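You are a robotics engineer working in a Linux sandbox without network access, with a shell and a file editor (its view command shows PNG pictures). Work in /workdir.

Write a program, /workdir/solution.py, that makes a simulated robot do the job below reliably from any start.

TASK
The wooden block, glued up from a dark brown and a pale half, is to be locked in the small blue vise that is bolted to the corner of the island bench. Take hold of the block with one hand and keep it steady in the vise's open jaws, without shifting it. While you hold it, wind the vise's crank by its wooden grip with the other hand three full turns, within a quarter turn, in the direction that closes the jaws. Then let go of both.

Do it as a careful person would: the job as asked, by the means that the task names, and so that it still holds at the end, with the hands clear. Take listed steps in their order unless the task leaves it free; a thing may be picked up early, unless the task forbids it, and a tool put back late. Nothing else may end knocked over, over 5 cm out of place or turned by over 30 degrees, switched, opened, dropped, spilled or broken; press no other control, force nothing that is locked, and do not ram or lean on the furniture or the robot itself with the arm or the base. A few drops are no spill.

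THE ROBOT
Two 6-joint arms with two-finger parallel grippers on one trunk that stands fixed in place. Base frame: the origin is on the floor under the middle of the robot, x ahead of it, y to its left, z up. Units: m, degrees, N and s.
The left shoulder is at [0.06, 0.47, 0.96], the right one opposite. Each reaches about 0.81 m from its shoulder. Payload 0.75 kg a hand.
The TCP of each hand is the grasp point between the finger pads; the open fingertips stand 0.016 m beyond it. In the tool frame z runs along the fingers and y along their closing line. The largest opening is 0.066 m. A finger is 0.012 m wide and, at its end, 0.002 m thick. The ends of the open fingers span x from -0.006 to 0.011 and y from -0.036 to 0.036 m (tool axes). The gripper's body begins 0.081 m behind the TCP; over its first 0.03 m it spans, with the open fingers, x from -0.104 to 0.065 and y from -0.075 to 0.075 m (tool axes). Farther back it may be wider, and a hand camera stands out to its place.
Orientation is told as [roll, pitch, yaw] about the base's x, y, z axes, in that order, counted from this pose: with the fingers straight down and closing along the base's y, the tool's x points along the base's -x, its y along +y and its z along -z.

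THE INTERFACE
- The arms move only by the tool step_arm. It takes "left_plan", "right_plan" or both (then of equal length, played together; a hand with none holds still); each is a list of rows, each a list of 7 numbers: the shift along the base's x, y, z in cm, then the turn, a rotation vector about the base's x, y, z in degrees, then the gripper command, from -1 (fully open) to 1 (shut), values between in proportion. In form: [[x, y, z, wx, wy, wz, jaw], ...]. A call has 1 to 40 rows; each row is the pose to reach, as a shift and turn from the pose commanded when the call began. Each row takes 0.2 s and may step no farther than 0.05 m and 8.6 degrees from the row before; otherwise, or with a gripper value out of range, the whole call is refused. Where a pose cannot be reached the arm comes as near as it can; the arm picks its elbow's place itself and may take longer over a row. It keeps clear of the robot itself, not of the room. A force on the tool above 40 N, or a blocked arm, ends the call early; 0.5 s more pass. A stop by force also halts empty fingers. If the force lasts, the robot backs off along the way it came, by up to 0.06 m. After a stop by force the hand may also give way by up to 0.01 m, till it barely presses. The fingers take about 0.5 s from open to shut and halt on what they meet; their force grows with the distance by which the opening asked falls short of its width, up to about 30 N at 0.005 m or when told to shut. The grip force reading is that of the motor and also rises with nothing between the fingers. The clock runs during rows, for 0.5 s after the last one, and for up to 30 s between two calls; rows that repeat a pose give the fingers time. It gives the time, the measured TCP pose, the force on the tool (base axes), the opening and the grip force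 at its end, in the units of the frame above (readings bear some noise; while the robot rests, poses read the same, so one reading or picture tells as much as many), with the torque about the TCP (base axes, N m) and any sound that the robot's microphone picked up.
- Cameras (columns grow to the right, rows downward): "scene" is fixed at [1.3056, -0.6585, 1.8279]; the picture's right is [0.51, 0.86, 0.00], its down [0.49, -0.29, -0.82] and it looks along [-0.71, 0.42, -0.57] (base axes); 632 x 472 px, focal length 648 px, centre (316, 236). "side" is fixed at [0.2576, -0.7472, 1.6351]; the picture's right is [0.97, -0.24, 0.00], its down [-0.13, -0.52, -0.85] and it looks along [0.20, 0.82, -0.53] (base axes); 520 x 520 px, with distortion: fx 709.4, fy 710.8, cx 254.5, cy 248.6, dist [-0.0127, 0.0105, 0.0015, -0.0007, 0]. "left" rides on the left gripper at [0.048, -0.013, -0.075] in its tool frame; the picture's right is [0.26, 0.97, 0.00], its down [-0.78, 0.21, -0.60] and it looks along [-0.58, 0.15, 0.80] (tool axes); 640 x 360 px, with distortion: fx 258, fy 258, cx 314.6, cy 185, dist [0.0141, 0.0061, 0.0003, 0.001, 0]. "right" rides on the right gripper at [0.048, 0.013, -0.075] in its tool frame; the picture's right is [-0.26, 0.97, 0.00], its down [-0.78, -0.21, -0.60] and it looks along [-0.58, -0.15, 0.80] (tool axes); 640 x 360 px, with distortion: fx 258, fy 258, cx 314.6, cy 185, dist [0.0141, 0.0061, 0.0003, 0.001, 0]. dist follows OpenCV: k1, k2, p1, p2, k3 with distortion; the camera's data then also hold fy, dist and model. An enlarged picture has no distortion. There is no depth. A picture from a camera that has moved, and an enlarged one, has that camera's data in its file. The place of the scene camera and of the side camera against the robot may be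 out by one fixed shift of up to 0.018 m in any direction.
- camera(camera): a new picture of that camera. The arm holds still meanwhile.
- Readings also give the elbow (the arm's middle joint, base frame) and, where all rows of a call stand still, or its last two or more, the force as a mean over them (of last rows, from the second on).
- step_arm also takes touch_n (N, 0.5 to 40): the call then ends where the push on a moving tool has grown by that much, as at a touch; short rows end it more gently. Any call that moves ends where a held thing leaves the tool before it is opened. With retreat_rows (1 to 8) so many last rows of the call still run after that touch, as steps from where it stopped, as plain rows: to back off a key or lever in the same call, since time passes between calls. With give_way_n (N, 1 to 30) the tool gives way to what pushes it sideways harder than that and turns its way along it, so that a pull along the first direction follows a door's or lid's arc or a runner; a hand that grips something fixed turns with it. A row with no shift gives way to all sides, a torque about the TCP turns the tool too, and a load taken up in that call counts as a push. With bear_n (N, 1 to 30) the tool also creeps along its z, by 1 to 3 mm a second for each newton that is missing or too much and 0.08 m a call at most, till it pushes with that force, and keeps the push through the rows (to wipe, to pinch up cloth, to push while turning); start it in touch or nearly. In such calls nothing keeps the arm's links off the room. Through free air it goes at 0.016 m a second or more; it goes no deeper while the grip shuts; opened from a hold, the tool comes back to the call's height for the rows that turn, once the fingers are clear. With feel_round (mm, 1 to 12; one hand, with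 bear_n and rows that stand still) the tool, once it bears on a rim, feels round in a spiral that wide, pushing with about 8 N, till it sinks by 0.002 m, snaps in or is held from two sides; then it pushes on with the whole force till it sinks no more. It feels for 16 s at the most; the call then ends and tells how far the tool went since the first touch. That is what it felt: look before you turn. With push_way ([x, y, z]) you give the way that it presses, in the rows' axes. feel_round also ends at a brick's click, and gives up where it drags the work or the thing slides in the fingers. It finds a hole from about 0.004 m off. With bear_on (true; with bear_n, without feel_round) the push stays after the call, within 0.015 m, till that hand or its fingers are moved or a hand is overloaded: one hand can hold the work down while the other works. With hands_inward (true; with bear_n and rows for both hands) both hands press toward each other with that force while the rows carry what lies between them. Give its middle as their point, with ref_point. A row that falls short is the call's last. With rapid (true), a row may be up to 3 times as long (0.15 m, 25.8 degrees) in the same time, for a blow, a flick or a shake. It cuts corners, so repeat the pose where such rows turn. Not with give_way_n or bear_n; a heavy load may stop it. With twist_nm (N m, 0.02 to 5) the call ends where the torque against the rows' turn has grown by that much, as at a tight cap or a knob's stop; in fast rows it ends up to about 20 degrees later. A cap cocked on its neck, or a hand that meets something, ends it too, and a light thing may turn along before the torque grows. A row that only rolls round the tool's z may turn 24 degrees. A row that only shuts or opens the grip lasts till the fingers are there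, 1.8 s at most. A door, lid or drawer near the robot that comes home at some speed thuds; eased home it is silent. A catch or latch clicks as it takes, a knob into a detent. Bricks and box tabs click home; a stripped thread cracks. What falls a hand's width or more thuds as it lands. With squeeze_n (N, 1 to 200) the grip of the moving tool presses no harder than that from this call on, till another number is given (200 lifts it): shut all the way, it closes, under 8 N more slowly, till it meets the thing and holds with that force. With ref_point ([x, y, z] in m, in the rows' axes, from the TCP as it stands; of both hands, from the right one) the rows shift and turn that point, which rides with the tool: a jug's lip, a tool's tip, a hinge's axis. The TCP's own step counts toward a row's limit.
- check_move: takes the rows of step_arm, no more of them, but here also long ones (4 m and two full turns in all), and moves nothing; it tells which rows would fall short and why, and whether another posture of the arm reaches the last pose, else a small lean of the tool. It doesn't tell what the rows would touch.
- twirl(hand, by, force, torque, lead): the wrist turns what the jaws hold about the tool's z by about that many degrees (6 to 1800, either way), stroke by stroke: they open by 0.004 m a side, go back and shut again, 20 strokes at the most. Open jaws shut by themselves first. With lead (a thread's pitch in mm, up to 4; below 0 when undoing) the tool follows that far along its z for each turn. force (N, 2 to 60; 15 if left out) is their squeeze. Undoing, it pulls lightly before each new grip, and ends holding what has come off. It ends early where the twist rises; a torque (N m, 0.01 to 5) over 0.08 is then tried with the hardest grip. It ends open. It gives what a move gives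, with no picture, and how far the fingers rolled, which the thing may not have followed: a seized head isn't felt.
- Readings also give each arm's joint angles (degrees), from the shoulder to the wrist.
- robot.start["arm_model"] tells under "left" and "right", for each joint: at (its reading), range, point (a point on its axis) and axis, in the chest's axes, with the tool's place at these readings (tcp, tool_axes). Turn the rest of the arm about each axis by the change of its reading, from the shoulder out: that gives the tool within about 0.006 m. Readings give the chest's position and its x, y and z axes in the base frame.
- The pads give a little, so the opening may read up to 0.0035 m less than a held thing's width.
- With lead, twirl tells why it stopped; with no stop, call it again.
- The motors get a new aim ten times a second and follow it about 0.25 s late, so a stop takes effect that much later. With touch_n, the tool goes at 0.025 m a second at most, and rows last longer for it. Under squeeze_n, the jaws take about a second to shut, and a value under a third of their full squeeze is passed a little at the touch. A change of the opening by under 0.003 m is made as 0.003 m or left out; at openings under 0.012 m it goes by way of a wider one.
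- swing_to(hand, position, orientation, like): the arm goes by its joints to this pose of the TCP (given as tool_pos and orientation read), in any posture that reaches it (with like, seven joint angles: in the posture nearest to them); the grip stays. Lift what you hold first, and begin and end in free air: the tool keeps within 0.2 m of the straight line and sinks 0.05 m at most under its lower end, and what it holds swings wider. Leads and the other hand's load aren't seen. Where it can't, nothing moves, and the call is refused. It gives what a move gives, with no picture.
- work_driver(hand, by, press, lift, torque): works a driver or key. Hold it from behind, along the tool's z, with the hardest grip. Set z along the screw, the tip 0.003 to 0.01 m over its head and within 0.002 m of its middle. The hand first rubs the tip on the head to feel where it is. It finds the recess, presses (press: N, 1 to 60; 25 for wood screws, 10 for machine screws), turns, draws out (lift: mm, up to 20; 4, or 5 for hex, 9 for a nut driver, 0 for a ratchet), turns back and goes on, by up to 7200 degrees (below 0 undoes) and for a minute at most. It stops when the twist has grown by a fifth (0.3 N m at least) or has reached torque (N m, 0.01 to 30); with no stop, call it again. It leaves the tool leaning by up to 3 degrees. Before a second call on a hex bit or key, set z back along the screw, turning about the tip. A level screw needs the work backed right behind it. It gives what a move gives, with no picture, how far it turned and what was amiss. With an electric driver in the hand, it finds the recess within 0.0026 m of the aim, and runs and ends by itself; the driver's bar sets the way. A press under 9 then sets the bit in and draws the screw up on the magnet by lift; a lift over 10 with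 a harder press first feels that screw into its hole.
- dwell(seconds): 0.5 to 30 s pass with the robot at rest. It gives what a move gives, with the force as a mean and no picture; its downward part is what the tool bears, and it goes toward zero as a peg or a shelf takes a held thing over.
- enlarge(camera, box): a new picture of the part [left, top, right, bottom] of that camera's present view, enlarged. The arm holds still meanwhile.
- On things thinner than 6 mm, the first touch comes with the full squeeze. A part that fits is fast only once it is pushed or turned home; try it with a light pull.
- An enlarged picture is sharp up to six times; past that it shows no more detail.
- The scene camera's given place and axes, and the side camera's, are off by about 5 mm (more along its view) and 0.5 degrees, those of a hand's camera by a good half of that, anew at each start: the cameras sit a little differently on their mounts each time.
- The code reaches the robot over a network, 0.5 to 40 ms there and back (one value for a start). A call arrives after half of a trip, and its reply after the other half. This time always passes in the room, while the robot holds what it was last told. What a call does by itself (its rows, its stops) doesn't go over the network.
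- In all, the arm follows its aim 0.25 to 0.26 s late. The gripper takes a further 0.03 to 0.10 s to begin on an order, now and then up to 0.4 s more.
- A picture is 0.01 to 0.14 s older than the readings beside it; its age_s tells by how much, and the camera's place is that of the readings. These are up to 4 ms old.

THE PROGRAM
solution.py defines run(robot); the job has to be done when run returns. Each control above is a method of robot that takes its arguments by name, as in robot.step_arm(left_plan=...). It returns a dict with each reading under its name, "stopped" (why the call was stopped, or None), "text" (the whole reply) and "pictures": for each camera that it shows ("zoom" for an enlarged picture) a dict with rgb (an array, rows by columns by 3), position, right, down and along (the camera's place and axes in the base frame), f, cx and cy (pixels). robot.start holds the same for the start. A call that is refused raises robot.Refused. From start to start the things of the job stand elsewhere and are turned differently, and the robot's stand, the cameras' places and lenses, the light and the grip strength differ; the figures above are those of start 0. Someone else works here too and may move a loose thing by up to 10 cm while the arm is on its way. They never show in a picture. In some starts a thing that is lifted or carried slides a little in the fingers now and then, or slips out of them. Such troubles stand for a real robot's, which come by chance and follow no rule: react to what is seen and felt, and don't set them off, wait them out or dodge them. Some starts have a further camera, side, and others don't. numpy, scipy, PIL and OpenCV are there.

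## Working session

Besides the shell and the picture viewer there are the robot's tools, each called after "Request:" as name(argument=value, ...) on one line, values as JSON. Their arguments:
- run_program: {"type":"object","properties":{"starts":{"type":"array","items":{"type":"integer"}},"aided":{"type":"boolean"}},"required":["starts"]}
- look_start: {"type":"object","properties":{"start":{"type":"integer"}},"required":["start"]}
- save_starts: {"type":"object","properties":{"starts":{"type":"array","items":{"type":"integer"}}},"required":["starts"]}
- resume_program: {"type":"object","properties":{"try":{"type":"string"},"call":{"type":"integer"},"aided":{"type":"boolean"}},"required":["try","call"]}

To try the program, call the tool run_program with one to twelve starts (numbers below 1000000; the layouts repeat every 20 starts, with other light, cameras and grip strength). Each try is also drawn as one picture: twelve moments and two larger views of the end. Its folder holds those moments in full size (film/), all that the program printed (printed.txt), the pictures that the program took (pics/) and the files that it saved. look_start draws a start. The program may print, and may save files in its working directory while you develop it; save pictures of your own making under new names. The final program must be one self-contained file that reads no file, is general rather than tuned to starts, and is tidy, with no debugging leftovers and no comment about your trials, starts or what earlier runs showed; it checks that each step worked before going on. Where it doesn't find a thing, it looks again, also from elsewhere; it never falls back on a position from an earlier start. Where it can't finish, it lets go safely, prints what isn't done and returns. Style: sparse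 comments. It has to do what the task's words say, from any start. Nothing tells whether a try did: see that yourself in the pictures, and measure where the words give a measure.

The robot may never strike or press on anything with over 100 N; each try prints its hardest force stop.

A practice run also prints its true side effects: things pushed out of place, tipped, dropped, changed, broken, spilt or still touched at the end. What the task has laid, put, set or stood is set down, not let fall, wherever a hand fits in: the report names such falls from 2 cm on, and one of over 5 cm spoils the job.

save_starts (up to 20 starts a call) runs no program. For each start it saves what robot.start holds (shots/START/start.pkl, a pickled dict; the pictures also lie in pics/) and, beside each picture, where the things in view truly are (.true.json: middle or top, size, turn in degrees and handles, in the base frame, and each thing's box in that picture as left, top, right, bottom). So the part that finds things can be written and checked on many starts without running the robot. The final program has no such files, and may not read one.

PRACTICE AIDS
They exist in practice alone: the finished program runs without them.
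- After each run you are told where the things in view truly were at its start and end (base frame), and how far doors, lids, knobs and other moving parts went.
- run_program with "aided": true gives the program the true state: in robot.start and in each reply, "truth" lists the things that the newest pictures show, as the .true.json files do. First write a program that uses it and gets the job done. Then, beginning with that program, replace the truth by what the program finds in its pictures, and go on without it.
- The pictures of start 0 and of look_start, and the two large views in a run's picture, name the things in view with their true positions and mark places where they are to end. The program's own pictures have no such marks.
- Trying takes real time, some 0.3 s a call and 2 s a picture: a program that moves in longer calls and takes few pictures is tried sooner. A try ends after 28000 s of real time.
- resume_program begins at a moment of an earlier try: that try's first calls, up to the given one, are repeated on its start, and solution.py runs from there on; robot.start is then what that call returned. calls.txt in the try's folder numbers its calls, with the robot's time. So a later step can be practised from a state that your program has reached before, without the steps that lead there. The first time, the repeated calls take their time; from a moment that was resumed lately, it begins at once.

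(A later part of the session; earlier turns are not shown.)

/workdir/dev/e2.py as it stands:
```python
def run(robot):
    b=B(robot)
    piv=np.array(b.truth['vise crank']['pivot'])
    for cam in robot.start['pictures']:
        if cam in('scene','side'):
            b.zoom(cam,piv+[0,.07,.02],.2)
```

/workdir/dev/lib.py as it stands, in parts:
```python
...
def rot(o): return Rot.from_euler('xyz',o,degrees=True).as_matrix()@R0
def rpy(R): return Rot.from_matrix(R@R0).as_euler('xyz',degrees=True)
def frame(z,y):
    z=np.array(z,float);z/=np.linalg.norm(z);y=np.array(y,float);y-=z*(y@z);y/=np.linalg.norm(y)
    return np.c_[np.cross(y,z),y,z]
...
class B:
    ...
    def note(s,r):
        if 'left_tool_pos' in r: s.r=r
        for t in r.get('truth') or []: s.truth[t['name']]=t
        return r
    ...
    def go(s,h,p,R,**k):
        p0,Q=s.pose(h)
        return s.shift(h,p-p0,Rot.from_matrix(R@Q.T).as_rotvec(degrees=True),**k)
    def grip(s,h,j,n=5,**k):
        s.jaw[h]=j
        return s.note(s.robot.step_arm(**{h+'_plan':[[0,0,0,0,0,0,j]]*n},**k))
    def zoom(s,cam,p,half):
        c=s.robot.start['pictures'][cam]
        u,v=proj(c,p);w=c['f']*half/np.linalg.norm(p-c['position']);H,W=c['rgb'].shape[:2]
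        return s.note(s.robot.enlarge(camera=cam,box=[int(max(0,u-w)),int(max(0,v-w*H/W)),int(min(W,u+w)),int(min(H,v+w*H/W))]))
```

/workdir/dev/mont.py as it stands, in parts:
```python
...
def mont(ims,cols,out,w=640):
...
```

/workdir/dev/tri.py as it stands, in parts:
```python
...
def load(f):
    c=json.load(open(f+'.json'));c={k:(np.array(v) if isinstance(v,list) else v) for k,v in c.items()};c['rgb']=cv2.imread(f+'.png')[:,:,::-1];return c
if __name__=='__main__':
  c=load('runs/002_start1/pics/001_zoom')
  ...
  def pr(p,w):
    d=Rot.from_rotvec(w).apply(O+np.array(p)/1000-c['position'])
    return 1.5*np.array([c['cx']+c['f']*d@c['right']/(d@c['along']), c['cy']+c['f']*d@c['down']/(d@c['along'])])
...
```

View /workdir/dev/m0.png

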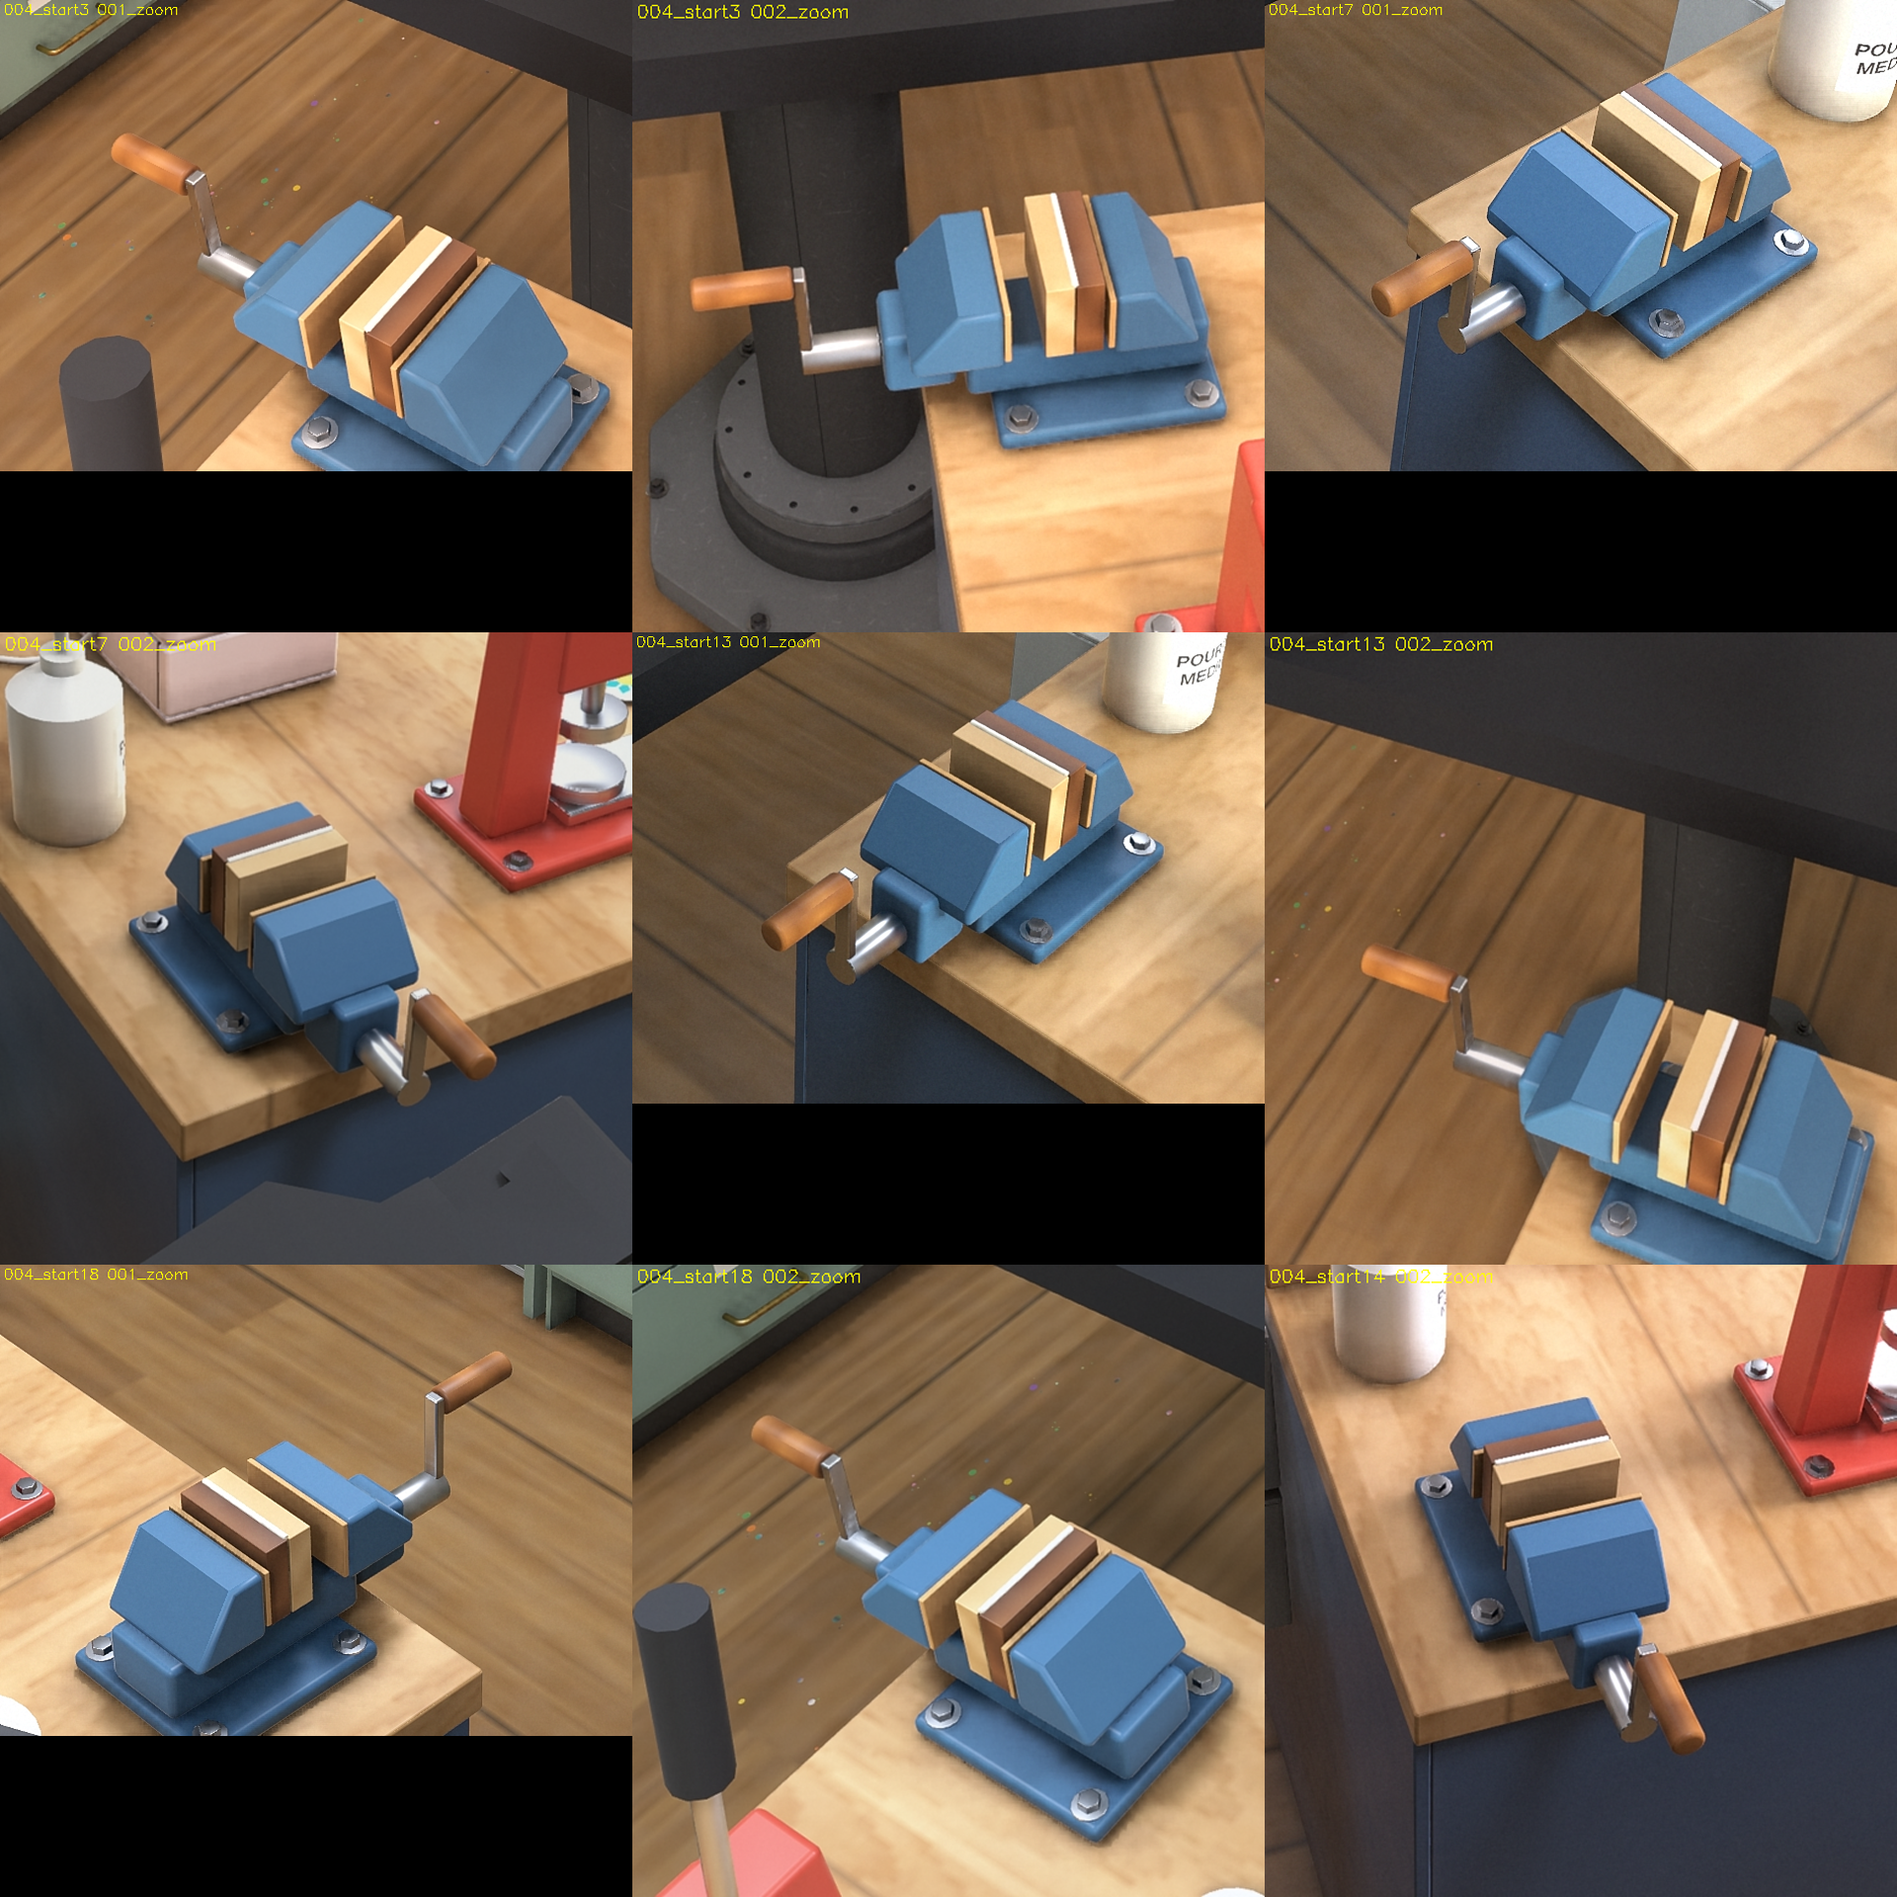

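```bash
cd /workdir; cat > dev/vis.py <<'E'
import cv2
import numpy as np
from scipy.ndimage import map_coordinates
from scipy.spatial import ConvexHull
from scipy.spatial.transform import Rotation

BLUE, PALE, DARK, GLUE, STEEL, GRIP, FINGER = range(1, 8)


def unit(v):
    return v / np.linalg.norm(v, axis=-1, keepdims=True)


def spin(degrees):
    return Rotation.from_rotvec(degrees, degrees=True).as_matrix()


def pose(R=np.eye(3), p=(0, 0, 0)):
    T = np.eye(4)
    T[:3, :3], T[:3, 3] = R, p
    return T


def moved(T, points):
    return points @ T[:3, :3].T + T[:3, 3]


class Solid:
    """A convex hull of corners (mm), grown by a rounding radius."""

    def __init__(self, group, stuff, corners, rounding=0.0, sharp=False):
        self.group, self.stuff, self.sharp = group, stuff, sharp
        self.rounding = rounding / 1000
        corners = np.array(corners, float) / 1000
        hull = ConvexHull(corners)
        planes = hull.equations
        self.planes = planes[np.unique(planes.round(6), axis=0, return_index=True)[1]]
        ends, sides = [], []
        for i, others in enumerate(hull.neighbors):
            for j in others:
                if j > i and planes[i, :3] @ planes[j, :3] < 0.9999:
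                    ends.append(corners[np.intersect1d(hull.simplices[i], hull.simplices[j])])
                    sides.append(planes[[i, j]])
        self.ends, self.sides = np.array(ends), np.array(sides)

    def depth(self, eye, rays):
        height = self.planes[:, :3] @ eye + self.planes[:, 3] - self.rounding * 0.8
        slope = rays @ self.planes[:, :3].T
        slope[np.abs(slope) < 1e-9] = 1e-9
        t = -height / slope
        enter = np.where(slope < 0, t, -np.inf).max(1)
        leave = np.where(slope > 0, t, np.inf).min(1)
        return np.where((enter < leave) & (enter > 0), enter, np.inf)

    def edges(self, eye, spacing):
        """Points on the edges that face the eye, their directions and outward normals."""
        front = self.sides[:, :, :3] @ eye + self.sides[:, :, 3] > self.rounding
        out = []
        for (a, b), sides, count in zip(self.ends, self.sides, front.sum(1)):
            if count == 0 or (count == 2 and not self.sharp):
                continue
            n = int(np.linalg.norm(b - a) / (spacing * np.linalg.norm((a + b) / 2 - eye)))
            points = a + (np.arange(max(n, 1))[:, None] + 0.5) / max(n, 1) * (b - a)
            normal = unit(np.cross(b - a, a - eye))
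            normal *= np.sign(normal @ sides[:, :3].sum(0)) or 1
            out.append(np.c_[points + self.rounding * normal, np.tile([*unit(b - a), *normal, count == 2], (len(points), 1))])
        return np.vstack(out) if out else np.zeros((0, 10))


def prism(half, profile):
    return [(x, y, z) for x in (-half, half) for y, z in profile]


def box(half, y0, y1, z0, z1):
    return prism(half, [(y, z) for y in (y0, y1) for z in (z0, z1)])


def rod(radius, y0, y1, z=0):
    return [(radius * np.sin(a), y, z + radius * np.cos(a)) for y in (y0, y1) for a in np.arange(16) * np.pi / 8]


class View:
    def __init__(self, picture):
        rgb = picture["rgb"]
        self.f, self.fy = picture["f"], picture.get("fy", picture["f"])
        self.cx, self.cy = picture["cx"], picture["cy"]
        if np.any(picture.get("dist", 0)):
            K = np.array([[self.f, 0, self.cx - .5], [0, self.fy, self.cy - .5], [0, 0, 1]])
            rgb = cv2.undistort(rgb, K, np.array(picture["dist"], float))
        axes = np.c_[picture["right"], picture["down"], picture["along"]]
        self.place = pose(Rotation.from_matrix(axes).as_matrix(), picture["position"])
        self.size = np.array(rgb.shape[1::-1])
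        self.rgb = cv2.GaussianBlur(rgb.astype(np.float32), (0, 0), 0.7)
        r, g, b = np.moveaxis(self.rgb, 2, 0)
        self.blueness = (b - r) / (b + r + 30)

    def pixels(self, points):
        return points[..., :2] / points[..., 2:] * [self.f, self.fy] + [self.cx - .5, self.cy - .5]

    def rays(self, pixels):
        return np.c_[(pixels - [self.cx - .5, self.cy - .5]) / [self.f, self.fy], np.ones(len(pixels))]

    def sample(self, image, pixels):
        return map_coordinates(image, [pixels[..., 1], pixels[..., 0]], order=1, mode="nearest")


def cast(solids, places, rays):
    depths = np.array([s.depth(-places[s.group][:3, 3] @ places[s.group][:3, :3], rays @ places[s.group][:3, :3]) for s in solids])
    first = depths.argmin(0)
    nearest = depths.min(0)
    return nearest, np.where(np.isfinite(nearest), np.array([s.stuff for s in solids])[first], 0), depths
E
cat > dev/fitmodel.py <<'E'
import sys,glob,json;sys.path.insert(0,'dev')
from vis import *
from tri import load
np.set_printoptions(precision=2,suppress=True,linewidth=170)
D=dict(px=55,py0=90,py1=220,pz1=-28,bx=30,by0=75,by1=228,jx=43,jz0=16,jz1=63,jz2=28,m0=40,m1=71,m2=96,f0=164,f1=189,f2=220,
 lx=43,lz0=17,lz1=63,ml0=97,ml1=100.5,fl0=160,fl1=163.5,nx=20,ny0=25,ny1=70,nz0=-20,nz1=27,sr=13,sy0=-24,ax=6,ay1=-17,az=74,gr=11,gy0=-85,gy1=-25,rr=3,gz=76)
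def model(d):
    class O:pass
    o=O();o.__dict__.update(d);r=o.rr
    return [Solid('v',BLUE,box(o.px-r,o.py0+r,o.py1-r,-40+r,o.pz1-r),r),
     Solid('v',BLUE,box(o.bx-r,o.by0+r,o.by1-r,-34,15-r),r),
     Solid('v',BLUE,prism(o.jx-r,[(o.m0+r,o.jz0+r),(o.m2-r,o.jz0+r),(o.m2-r,o.jz1-r),(o.m1,o.jz1-r),(o.m0+r,o.jz2)]),r),
     Solid('v',BLUE,prism(o.jx-r,[(o.f2-r,o.jz0+r),(o.f0+r,o.jz0+r),(o.f0+r,o.jz1-r),(o.f1,o.jz1-r),(o.f2-r,o.jz2)]),r),
     Solid('v',BLUE,box(o.nx-r,o.ny0+r,o.ny1-r,o.nz0+r,o.nz1-r),r),
     Solid('v',PALE,box(o.lx,o.ml0,o.ml1,o.lz0,o.lz1),0,True),
     Solid('v',PALE,box(o.lx,o.fl0,o.fl1,o.lz0,o.lz1),0,True),
     Solid('v',PALE,box(40,123,141,15,75),0,True),
     Solid('v',DARK,box(40,141,159,15,75),0,True),
     Solid('v',GLUE,box(38,139.5,142.5,74,o.gz),.5),
     Solid('v',STEEL,rod(o.sr,o.sy0,26)),
     Solid('v',STEEL,box(o.ax,o.sy0,o.ay1,0,o.az)),
     Solid('v',GRIP,rod(o.gr-2.5,o.gy0+2.5,o.gy1-2.5,68),2.5)]
def samples(view,S,T,sp=4):
    eye=np.linalg.inv(T)[:3,3];out=[]
    for i,s in enumerate(S):
        e=s.edges(eye,sp/view.f);out.append(np.c_[e,np.full(len(e),i)])
    e=np.vstack(out);P=moved(T,e[:,:3]);e=e[P[:,2]>.01];P=P[P[:,2]>.01]
    uv=view.pixels(P);n=view.pixels(P+1e-4*e[:,6:9]@T[:3,:3].T)-uv;t=unit(view.pixels(P+1e-4*e[:,3:6]@T[:3,:3].T)-uv)
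    n=unit(n-t*(n*t).sum(1,keepdims=True))
    idx=e[:,10].astype(int);st=np.array([s.stuff for s in S])[idx]
    _,_,dep=cast(S,{'v':T},view.rays(uv));dep[idx,np.arange(len(idx))]=np.inf
    vis=dep.min(0)>P[:,2]-.0005
    _,so,_=cast(S,{'v':T},view.rays(uv+2.5*n));_,si,_=cast(S,{'v':T},view.rays(uv-2.5*n))
    ok=vis&(si==st)&((so!=st)|(e[:,9]>0))&(uv>6).all(1)&(uv<view.size-7).all(1)
    return e[ok],uv[ok],n[ok],st[ok],so[ok]
def search(view,uv,n,st,so,R,blue_only):
    s=np.arange(-R-1,R+1.01,.5);p=uv[:,None]+n[:,None]*s[None,:,None]
    b=view.sample(view.blueness,p);gb=(b[:,2:]-b[:,:-2])
    c=np.stack([np.sqrt(view.sample(view.rgb[...,k],p)) for k in range(3)],-1);g=np.linalg.norm(c[:,2:]-c[:,:-2],axis=2)/6
    sg=(so==BLUE)*1.-(st==BLUE)
    G=np.where(sg[:,None]!=0,gb*sg[:,None],0 if blue_only else g);s=s[1:-1]
    k=(G*np.exp(-.5*(s/R)**2)).argmax(1);ok=(k>0)&(k<len(s)-1);k=np.clip(k,1,len(s)-2);i=np.arange(len(k))
    a,b,c=G[i,k-1],G[i,k],G[i,k+1];ok&=(b>=a)&(b>=c)&(b>.04)
    return s[k]+.25*(a-c)/np.minimum(a-2*b+c,-1e-9),ok
def step(T,x): return T@pose(spin(x[3:]),x[:3]/1000)
def track(view,S,T,sched=((20,1),(14,1),(10,1),(6,1),(5,0),(3,0),(3,0))):
    for R,bo in sched:
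        e,uv,n,st,so=samples(view,S,T);d,ok=search(view,uv,n,st,so,R,bo)
        J=np.stack([((view.pixels(moved(step(T,x*.01),e[:,:3]))-uv)*n).sum(1)*100 for x in np.eye(6)],1)
        x=np.zeros(6)
        for it in range(8):
            w=ok/(1+((d-J@x)/(R*(.6 if it<2 else .2)))**2)
            x=np.linalg.solve(J.T@(J*w[:,None])+np.eye(6)*(.5 if R>8 else .01),J.T@(w*d))
        T=step(T,x)
    return T,np.mean(ok&(abs(d)<1))
def draw(view,S,T,k=1):
    e,uv,n,st,so=samples(view,S,T,3);im=cv2.resize(view.rgb.astype(np.uint8)[:,:,::-1],None,fx=k,fy=k,interpolation=cv2.INTER_CUBIC)
    for u in uv: cv2.circle(im,tuple(np.round(((u+.5)*k-.5)*16).astype(int)),12,(0,255,0),-1,cv2.LINE_AA,4)
    return im
if __name__=='__main__':
    V=[];Ts=[];names=[]
    for f in sorted(glob.glob('runs/00[24]_*/pics/*zoom.png')):
        s=int(f.split('start')[1].split('/')[0]);piv=[t for t in json.load(open(f'shots/{s}/pics/000_scene.true.json'))['things'] if t['name']=='vise crank'][0]['pivot']
        v=View(load(f[:-4]));V.append(v);Ts.append(np.linalg.inv(v.place)@pose(p=piv));names.append(f)
    T0=list(Ts);S=model(D)
    for i,v in enumerate(V): Ts[i],q=track(v,S,Ts[i],((25,1),(20,1),(14,1),(10,1),(6,1),(5,0),(3,0)))
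    keys=list(D)
    for R in (6,5,4,3,3,2.5,2.5):
        S=model(D);Sd=[model({**D,k:D[k]+.02}) for k in keys];N=len(keys)+6*len(V);A=[];b=[];Q=[]
        for i,v in enumerate(V):
            T=Ts[i];e,uv,n,st,so=samples(v,S,T);d,ok=search(v,uv,n,st,so,R,0);Q.append(np.mean(ok&(abs(d)<1)))
            J=np.zeros((len(e),N));J[:,len(keys)+6*i:len(keys)+6*i+6]=np.stack([((v.pixels(moved(step(T,x*.01),e[:,:3]))-uv)*n).sum(1)*100 for x in np.eye(6)],1)
            sc=((v.pixels(moved(T,e[:,:3]+1e-3*e[:,6:9]))-uv)*n).sum(1)
            for j,S2 in enumerate(Sd):
                for si in range(len(S)):
                    m=e[:,10]==si
                    if not m.any(): continue
                    a,c=S[si],S2[si]
                    if a.rounding==c.rounding and a.ends.shape==c.ends.shape and np.allclose(a.ends,c.ends,atol=1e-9): continue
                    base=e[m,:3]-a.rounding*e[m,6:9]
                    def off(s):
                        A0=s.ends[:,0];U=s.ends[:,1]-A0;t=np.clip(((base[:,None]-A0)*U).sum(2)/(U*U).sum(1),0,1);P=A0+t[...,None]*U
                        k=np.linalg.norm(P-base[:,None],axis=2).argmin(1);return ((P[np.arange(len(k)),k]-base)*e[m,6:9]).sum(1)+s.rounding
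                    J[m,j]=(off(c)-off(a))*1000/.02*sc[m]
            A.append(J[ok]);b.append(d[ok])
        A=np.vstack(A);b=np.concatenate(b);x=np.zeros(N)
        for it in range(6):
            w=1/(1+((b-A@x)/(R*.25))**2);x=np.linalg.solve(A.T@(A*w[:,None])+np.eye(N)*.5,A.T@(w*b))
        for j,k in enumerate(keys): D[k]=round(D[k]+x[j],2)
        for i in range(len(V)): Ts[i]=step(Ts[i],x[len(keys)+6*i:][:6])
        print(R,np.array(Q))
    print({k:float(v) for k,v in D.items()});json.dump(D,open('dev/D.json','w'))
    for i in range(len(V)):
        W=V[i].place@Ts[i];W0=V[i].place@T0[i];print(names[i][5:],(moved(W,np.array([0,.12,.03]))-moved(W0,np.array([0,.12,.03])))*1000,Rotation.from_matrix(W[:3,:3]).as_rotvec(degrees=True))
    from mont import mont
    S=model(D);mont([draw(V[i],S,Ts[i],1.5)[:700] for i in (0,8,15,5)],2,'dev/m0.png',900)
E
time python3 dev/fitmodel.py
```

```text
6 [0.22 0.27 0.3  0.35 0.27 0.46 0.37 0.41 0.45 0.41 0.47 0.31 0.41 0.42 0.27 0.29]
5 [0.5  0.61 0.47 0.61 0.45 0.66 0.57 0.52 0.72 0.61 0.7  0.53 0.67 0.65 0.38 0.56]
4 [0.64 0.78 0.5  0.75 0.55 0.74 0.65 0.58 0.71 0.69 0.74 0.63 0.74 0.76 0.56 0.64]
3 [0.7  0.8  0.52 0.76 0.66 0.72 0.72 0.7  0.74 0.72 0.74 0.68 0.75 0.75 0.63 0.68]
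3 [0.71 0.81 0.54 0.78 0.67 0.73 0.74 0.73 0.73 0.74 0.74 0.7  0.73 0.76 0.68 0.73]
2.5 [0.7  0.81 0.53 0.75 0.67 0.69 0.73 0.71 0.71 0.72 0.71 0.7  0.74 0.71 0.68 0.73]
2.5 [0.73 0.82 0.54 0.76 0.69 0.7  0.74 0.69 0.72 0.74 0.73 0.69 0.77 0.73 0.71 0.7 ]
{'px': 63.95, 'py0': 91.13, 'py1': 211.83, 'pz1': -24.57, 'bx': 29.15, 'by0': 77.07, 'by1': 233.59, 'jx': 44.75, 'jz0': 16.88, 'jz1': 65.67, 'jz2': 29.21, 'm0': 41.17, 'm1': 72.89, 'm2': 99.08, 'f0': 164.13, 'f1': 186.67, 'f2': 213.48, 'lx': 44.4, 'lz0': 22.2, 'lz1': 64.44, 'ml0': 96.86, 'ml1': 101.24, 'fl0': 160.83, 'fl1': 165.67, 'nx': 21.73, 'ny0': 26.55, 'ny1': 70.3, 'nz0': -22.38, 'nz1': 29.07, 'sr': 11.86, 'sy0': -23.59, 'ax': 4.75, 'ay1': -15.78, 'az': 73.47, 'gr': 9.99, 'gy0': -82.73, 'gy1': -23.78, 'rr': 5.14, 'gz': 75.92}
002_start1/pics/001_zoom.png [ 6.5   9.32 -5.31] [-0.02  0.09 -0.23]
002_start1/pics/002_zoom.png [ 4.86 19.07  6.63] [-0.06  0.06  0.19]
002_start19/pics/001_zoom.png [  5.52 -11.83  -2.43] [-0.18  0.2  -0.02]
002_start19/pics/002_zoom.png [ 4.41 -3.76  0.18] [-0.07  0.02 -0.24]
004_start13/pics/001_zoom.png [-8.11  1.23 -4.61] [ 0.12 -0.6   0.08]
004_start13/pics/002_zoom.png [-2.45  8.56  2.59] [ 0.16  0.35 -0.07]
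004_start14/pics/001_zoom.png [-11.03  -7.2    2.7 ] [ 0.2  -0.11 -0.12]
004_start14/pics/002_zoom.png [ 0.82 -5.38 -2.36] [ 0.42 -0.33  0.06]
004_start18/pics/001_zoom.png [-17.43   3.14  -6.77] [0.17 0.2  0.19]
004_start18/pics/002_zoom.png [-2.04 -2.51 -2.19] [ 0.03 -0.14  0.09]
004_start3/pics/001_zoom.png [4.   7.93 4.67] [ 0.31 -0.18  0.18]
004_start3/pics/002_zoom.png [2.23 0.32 5.92] [ 0.56  0.31 -0.5 ]
004_start5/pics/001_zoom.png [-14.1  -10.84   7.14] [-0.42  0.26 -0.06]
004_start5/pics/002_zoom.png [-3.58 -7.31 -0.75] [-0.19  0.23  0.09]
004_start7/pics/001_zoom.png [-1.   -6.56 -3.05] [ 0.79 -0.18 -0.13]
004_start7/pics/002_zoom.png [ -0.4  -21.39  -5.74] [ 0.17  0.06 -0.29]
real	0m7.221s
user	0m8.051s
sys	0m0.200s
```

View /workdir/dev/m0.png

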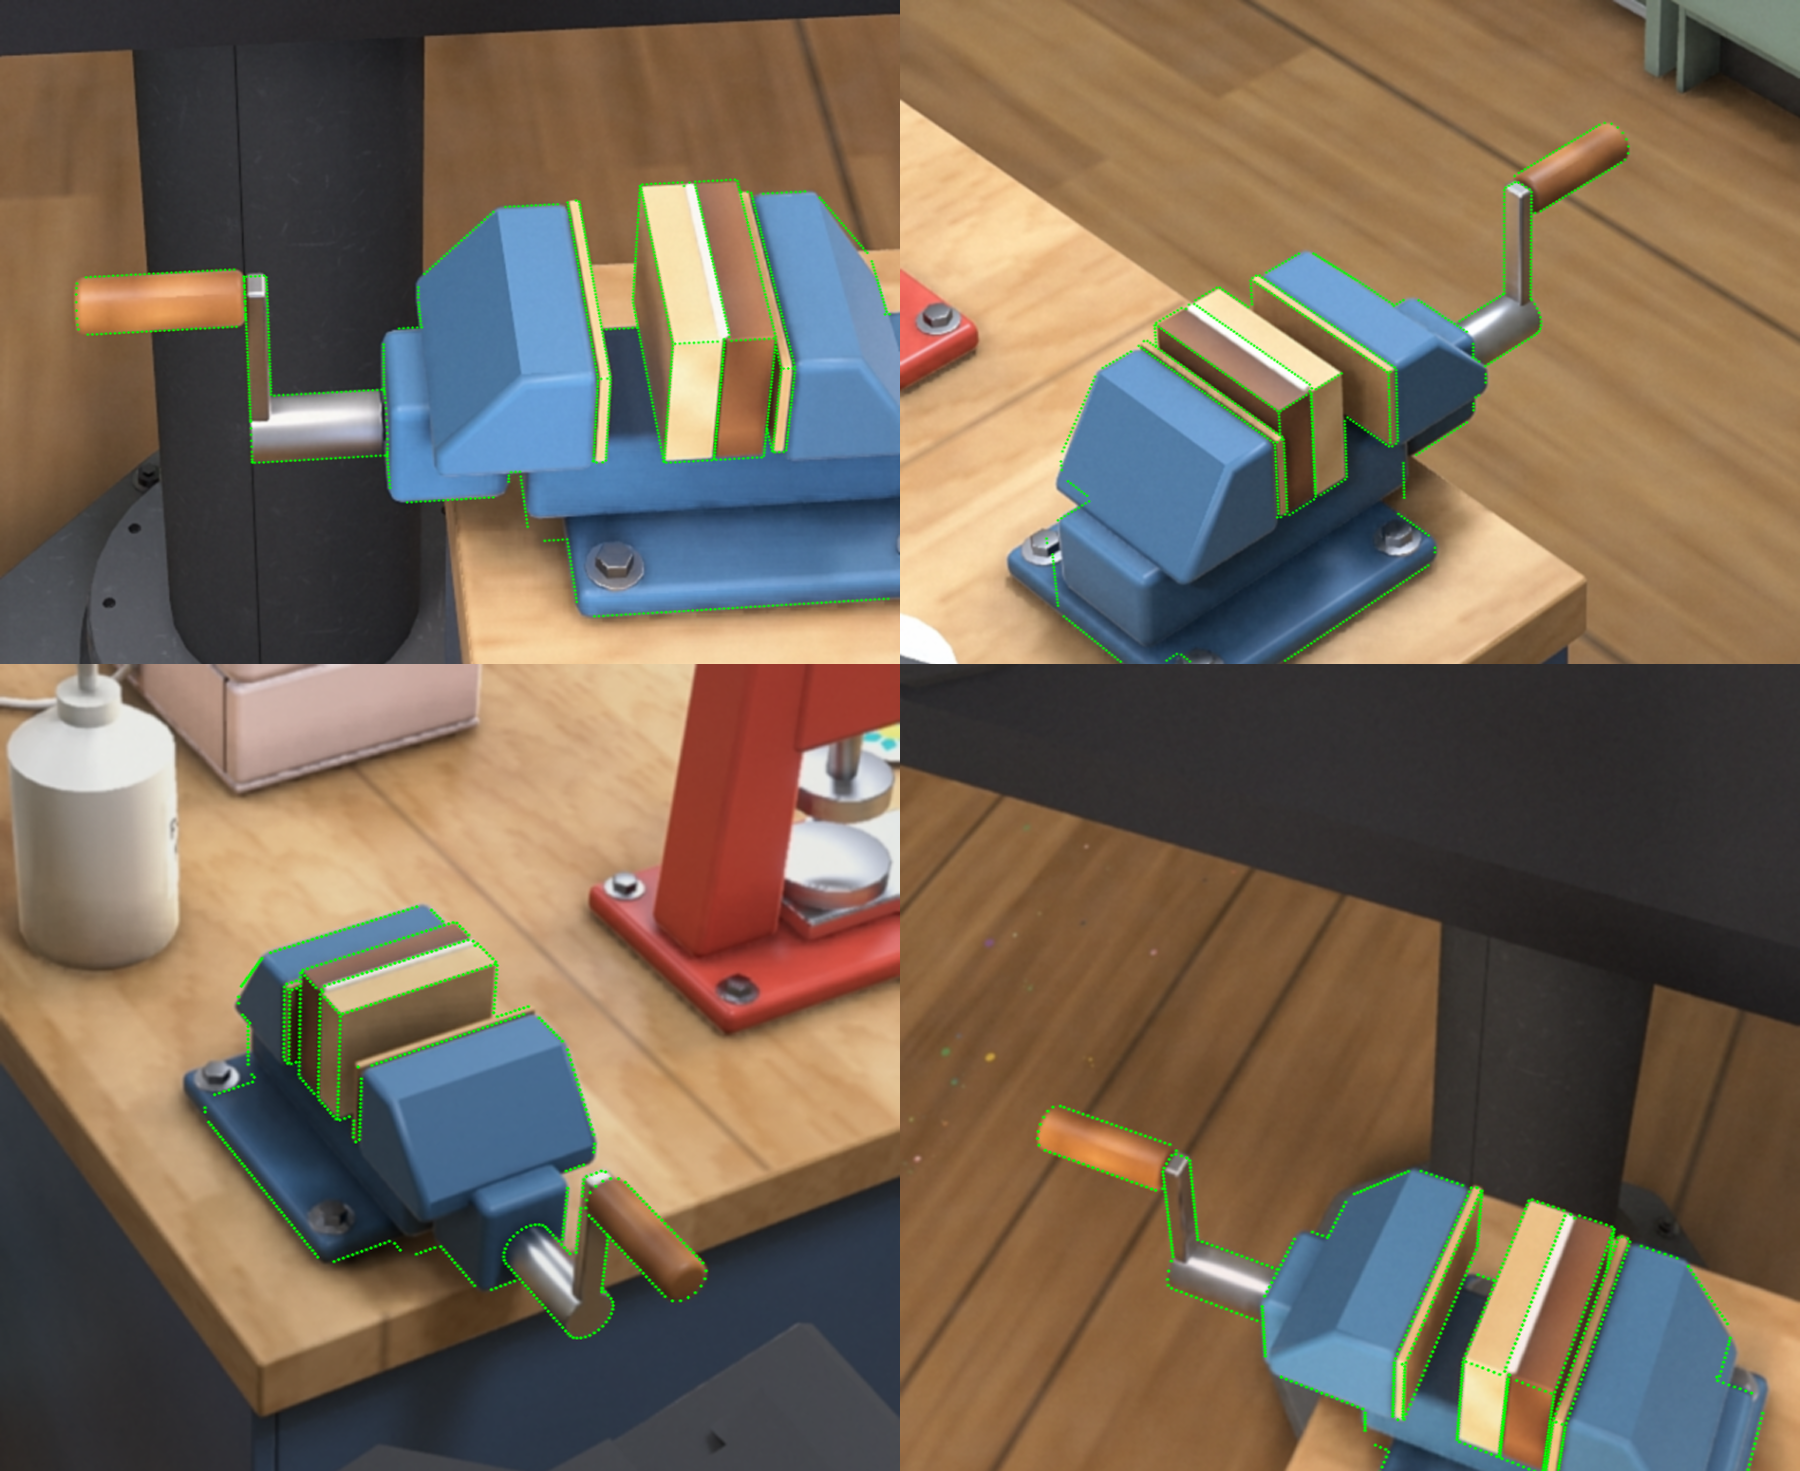

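```bash
cd /workdir; python3 - <<'E'
import re
s=open('dev/fitmodel.py').read()
s=s.replace("def model(d):","D.update(px=64,py0=91,py1=228,pz1=-27,bx=30,by0=80,by1=228,bz0=-20,jx=45,jz0=17,jz1=65,jz2=29,m0=41,m1=73,m2=97,f0=165,f1=188,f2=216,lx=44.4,lz0=22,lz1=64.4,ml0=97,ml1=101,fl0=161,fl1=165,nx=22,ny0=26,nz0=-22,nz1=29,sr=12,sy0=-23.5,ax=5,ay1=-16,az=73.5,gr=10,gy0=-83,gy1=-24,rr=4,rj=3)\ndef model(d):")
s=s.replace("box(o.bx-r,o.by0+r,o.by1-r,-34,15-r),r),","box(o.bx-r,o.by0+r,o.by1-r,o.bz0+r,15-r),r),Solid('v',BLUE,box(22,100,215,-34,0),r),")
s=s.replace("r=o.rr\n","r=o.rr;j=o.rj\n")
s=s.replace("prism(o.jx-r,[(o.m0+r,o.jz0+r),(o.m2-r,o.jz0+r),(o.m2-r,o.jz1-r),(o.m1,o.jz1-r),(o.m0+r,o.jz2)]),r)","prism(o.jx-j,[(o.m0+j,o.jz0+j),(o.m2-j,o.jz0+j),(o.m2-j,o.jz1-j),(o.m1,o.jz1-j),(o.m0+j,o.jz2)]),j)")
s=s.replace("prism(o.jx-r,[(o.f2-r,o.jz0+r),(o.f0+r,o.jz0+r),(o.f0+r,o.jz1-r),(o.f1,o.jz1-r),(o.f2-r,o.jz2)]),r)","prism(o.jx-j,[(o.f2-j,o.fz0+j),(o.f0+j,o.fz0+j),(o.f0+j,o.jz1-j),(o.f1,o.jz1-j),(o.f2-j,o.fz2)]),j)")
s=s.replace("rr=4,rj=3)","rr=4,rj=3,fz0=15,fz2=29)")
s=s.replace("for R in (6,5,4,3,3,2.5,2.5):","for R in (8,8,6,6,5,4,3,3,2.5,2.5,2.5,2.5):").replace("        print(R,np.array(Q))\n","    print(R,np.array(Q))\n")
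s=s.replace("    for i in range(len(V)):\n        W=","    for i in range(0):\n        W=").replace("(0,8,15,5)],2,'dev/m0.png',900","(3,8,11,9)],2,'dev/m0.png',750")
open('dev/fitmodel.py','w').write(s)
E
python3 dev/fitmodel.py; python3 - <<'E'
import cv2,numpy as np,pickle
ims=[]
for h in('left','right'):
    a=np.array([pickle.load(open(f'/workdir/shots/{s}/start.pkl','rb'))['pictures'][h]['rgb'] for s in range(20)]).astype(float)
    m=(a.max(3)<70)&(a.max(3)-a.min(3)<14)
    ims.append(cv2.resize((255*(1-m.mean(0))).astype(np.uint8),None,fx=1.3,fy=1.3))
cv2.imwrite('/workdir/dev/m1.png',np.hstack(ims))
E
```

```text
2.5 [0.78 0.82 0.72 0.83 0.79 0.72 0.76 0.74 0.8  0.83 0.81 0.8  0.38 0.79 0.82 0.76]
{'px': 64.7, 'py0': 90.65, 'py1': 235.12, 'pz1': -26.03, 'bx': 29.73, 'by0': 74.95, 'by1': 229.73, 'jx': 45.32, 'jz0': 16.87, 'jz1': 65.74, 'jz2': 29.07, 'm0': 40.28, 'm1': 72.06, 'm2': 98.02, 'f0': 164.39, 'f1': 187.43, 'f2': 218.04, 'lx': 44.73, 'lz0': 21.64, 'lz1': 64.54, 'ml0': 96.41, 'ml1': 100.87, 'fl0': 161.04, 'fl1': 165.91, 'nx': 21.84, 'ny0': 25.41, 'ny1': 69.66, 'nz0': -22.64, 'nz1': 28.45, 'sr': 12.0, 'sy0': -25.19, 'ax': 4.83, 'ay1': -17.28, 'az': 73.77, 'gr': 10.13, 'gy0': -85.12, 'gy1': -25.39, 'rr': 4.86, 'gz': 76.23, 'bz0': -26.75, 'rj': 4.9, 'fz0': 11.83, 'fz2': 16.56}
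```

View /workdir/dev/m0.png

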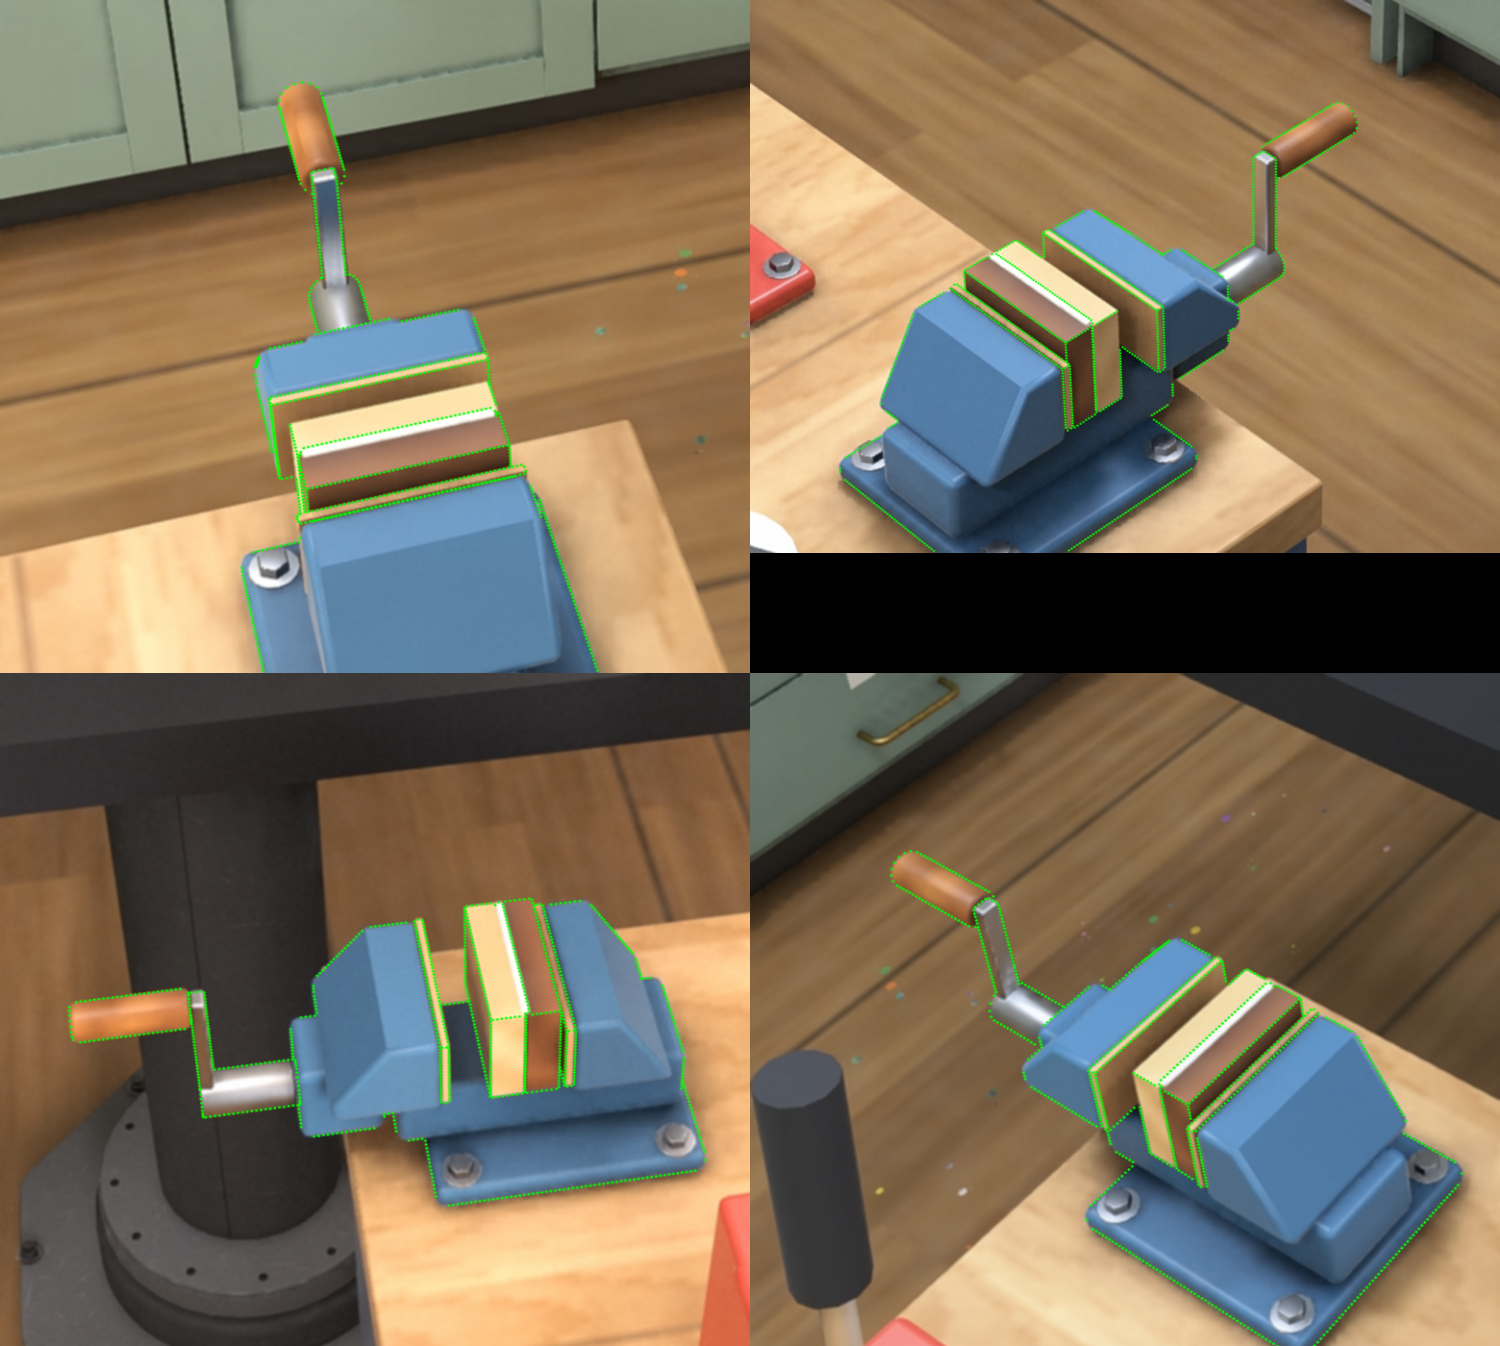

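View /workdir/dev/m1.png

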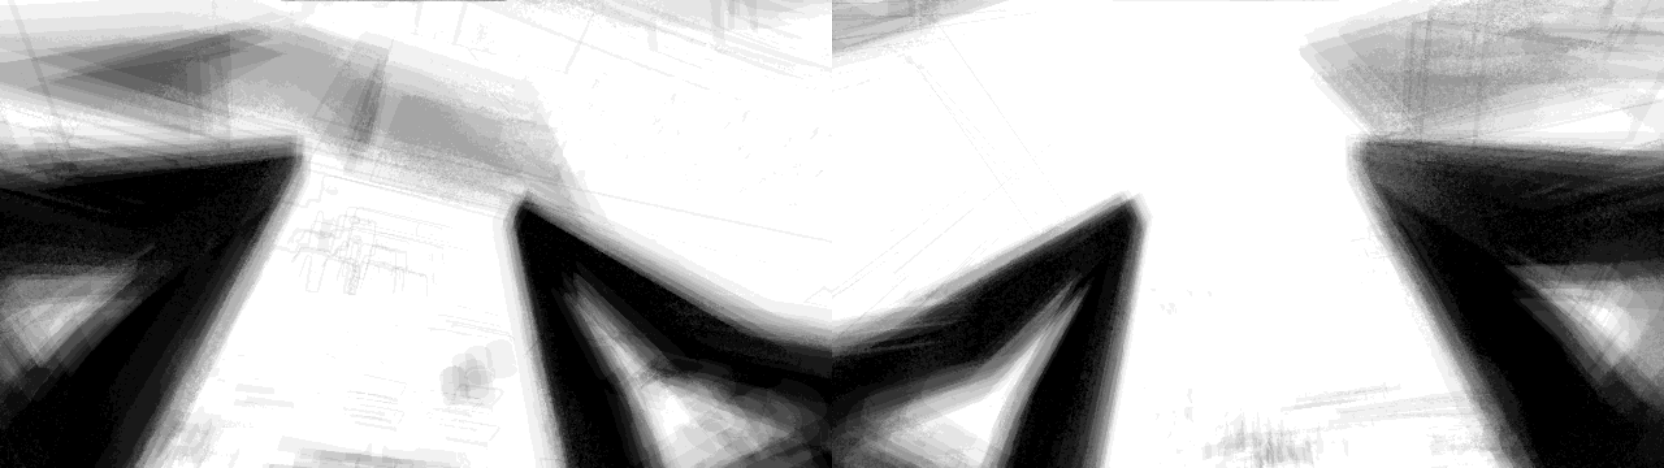

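```bash
cd /workdir; cat > dev/e3.py <<'E'
def run(robot):
    b=B(robot);log=[]
    blk=np.array(b.truth['glued block']['centre']);piv=np.array(b.truth['vise crank']['pivot'])
    def snap(h,tag):
        p=robot.camera(camera=h)['pictures'][h];log.append(dict(h=h,tag=tag,pic=p,pose=b.pose(h),gap=b.r[h+'_finger_gap'],piv=piv,q=b.r[h+'_joint angles']))
    RL=rot([0,-32,0])
    top=blk+[0,0,.03]
    b.go('left',top+[-.13,0,.16],RL)
    b.go('left',top+[-.12,0,.08],RL);snap('left','far')
    b.go('left',top+[-.06,0,.05],RL);snap('left','mid')
    b.go('left',top+[-.02,0,.035],RL);snap('left','near')
    b.grip('left',0);snap('left','half');b.grip('left',.85);snap('left','shut')
    b.grip('left',-1)
    a=np.radians(35);z=[np.sin(a),np.cos(a),0]
    RR=frame(z,[0,0,-1])
    h=piv+[0,-.057,.068]
    b.note(robot.swing_to(hand='right',position=[float(v) for v in h+[-.03,-.17,.05]],orientation=[float(v) for v in rpy(RR)],like=[30,35,0,85,-35,-50,-65]));snap('right','far')
    b.go('right',h+[0,-.11,.0],RR);snap('right','mid')
    b.go('right',h+[0,-.07,.0],RR);snap('right','near')
    b.grip('right',0);snap('right','half');b.grip('right',-1)
    pickle.dump(log,open('log.pkl','wb'))
E
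cat dev/lib.py dev/e3.py > solution.py
```

```text
(no output)
```

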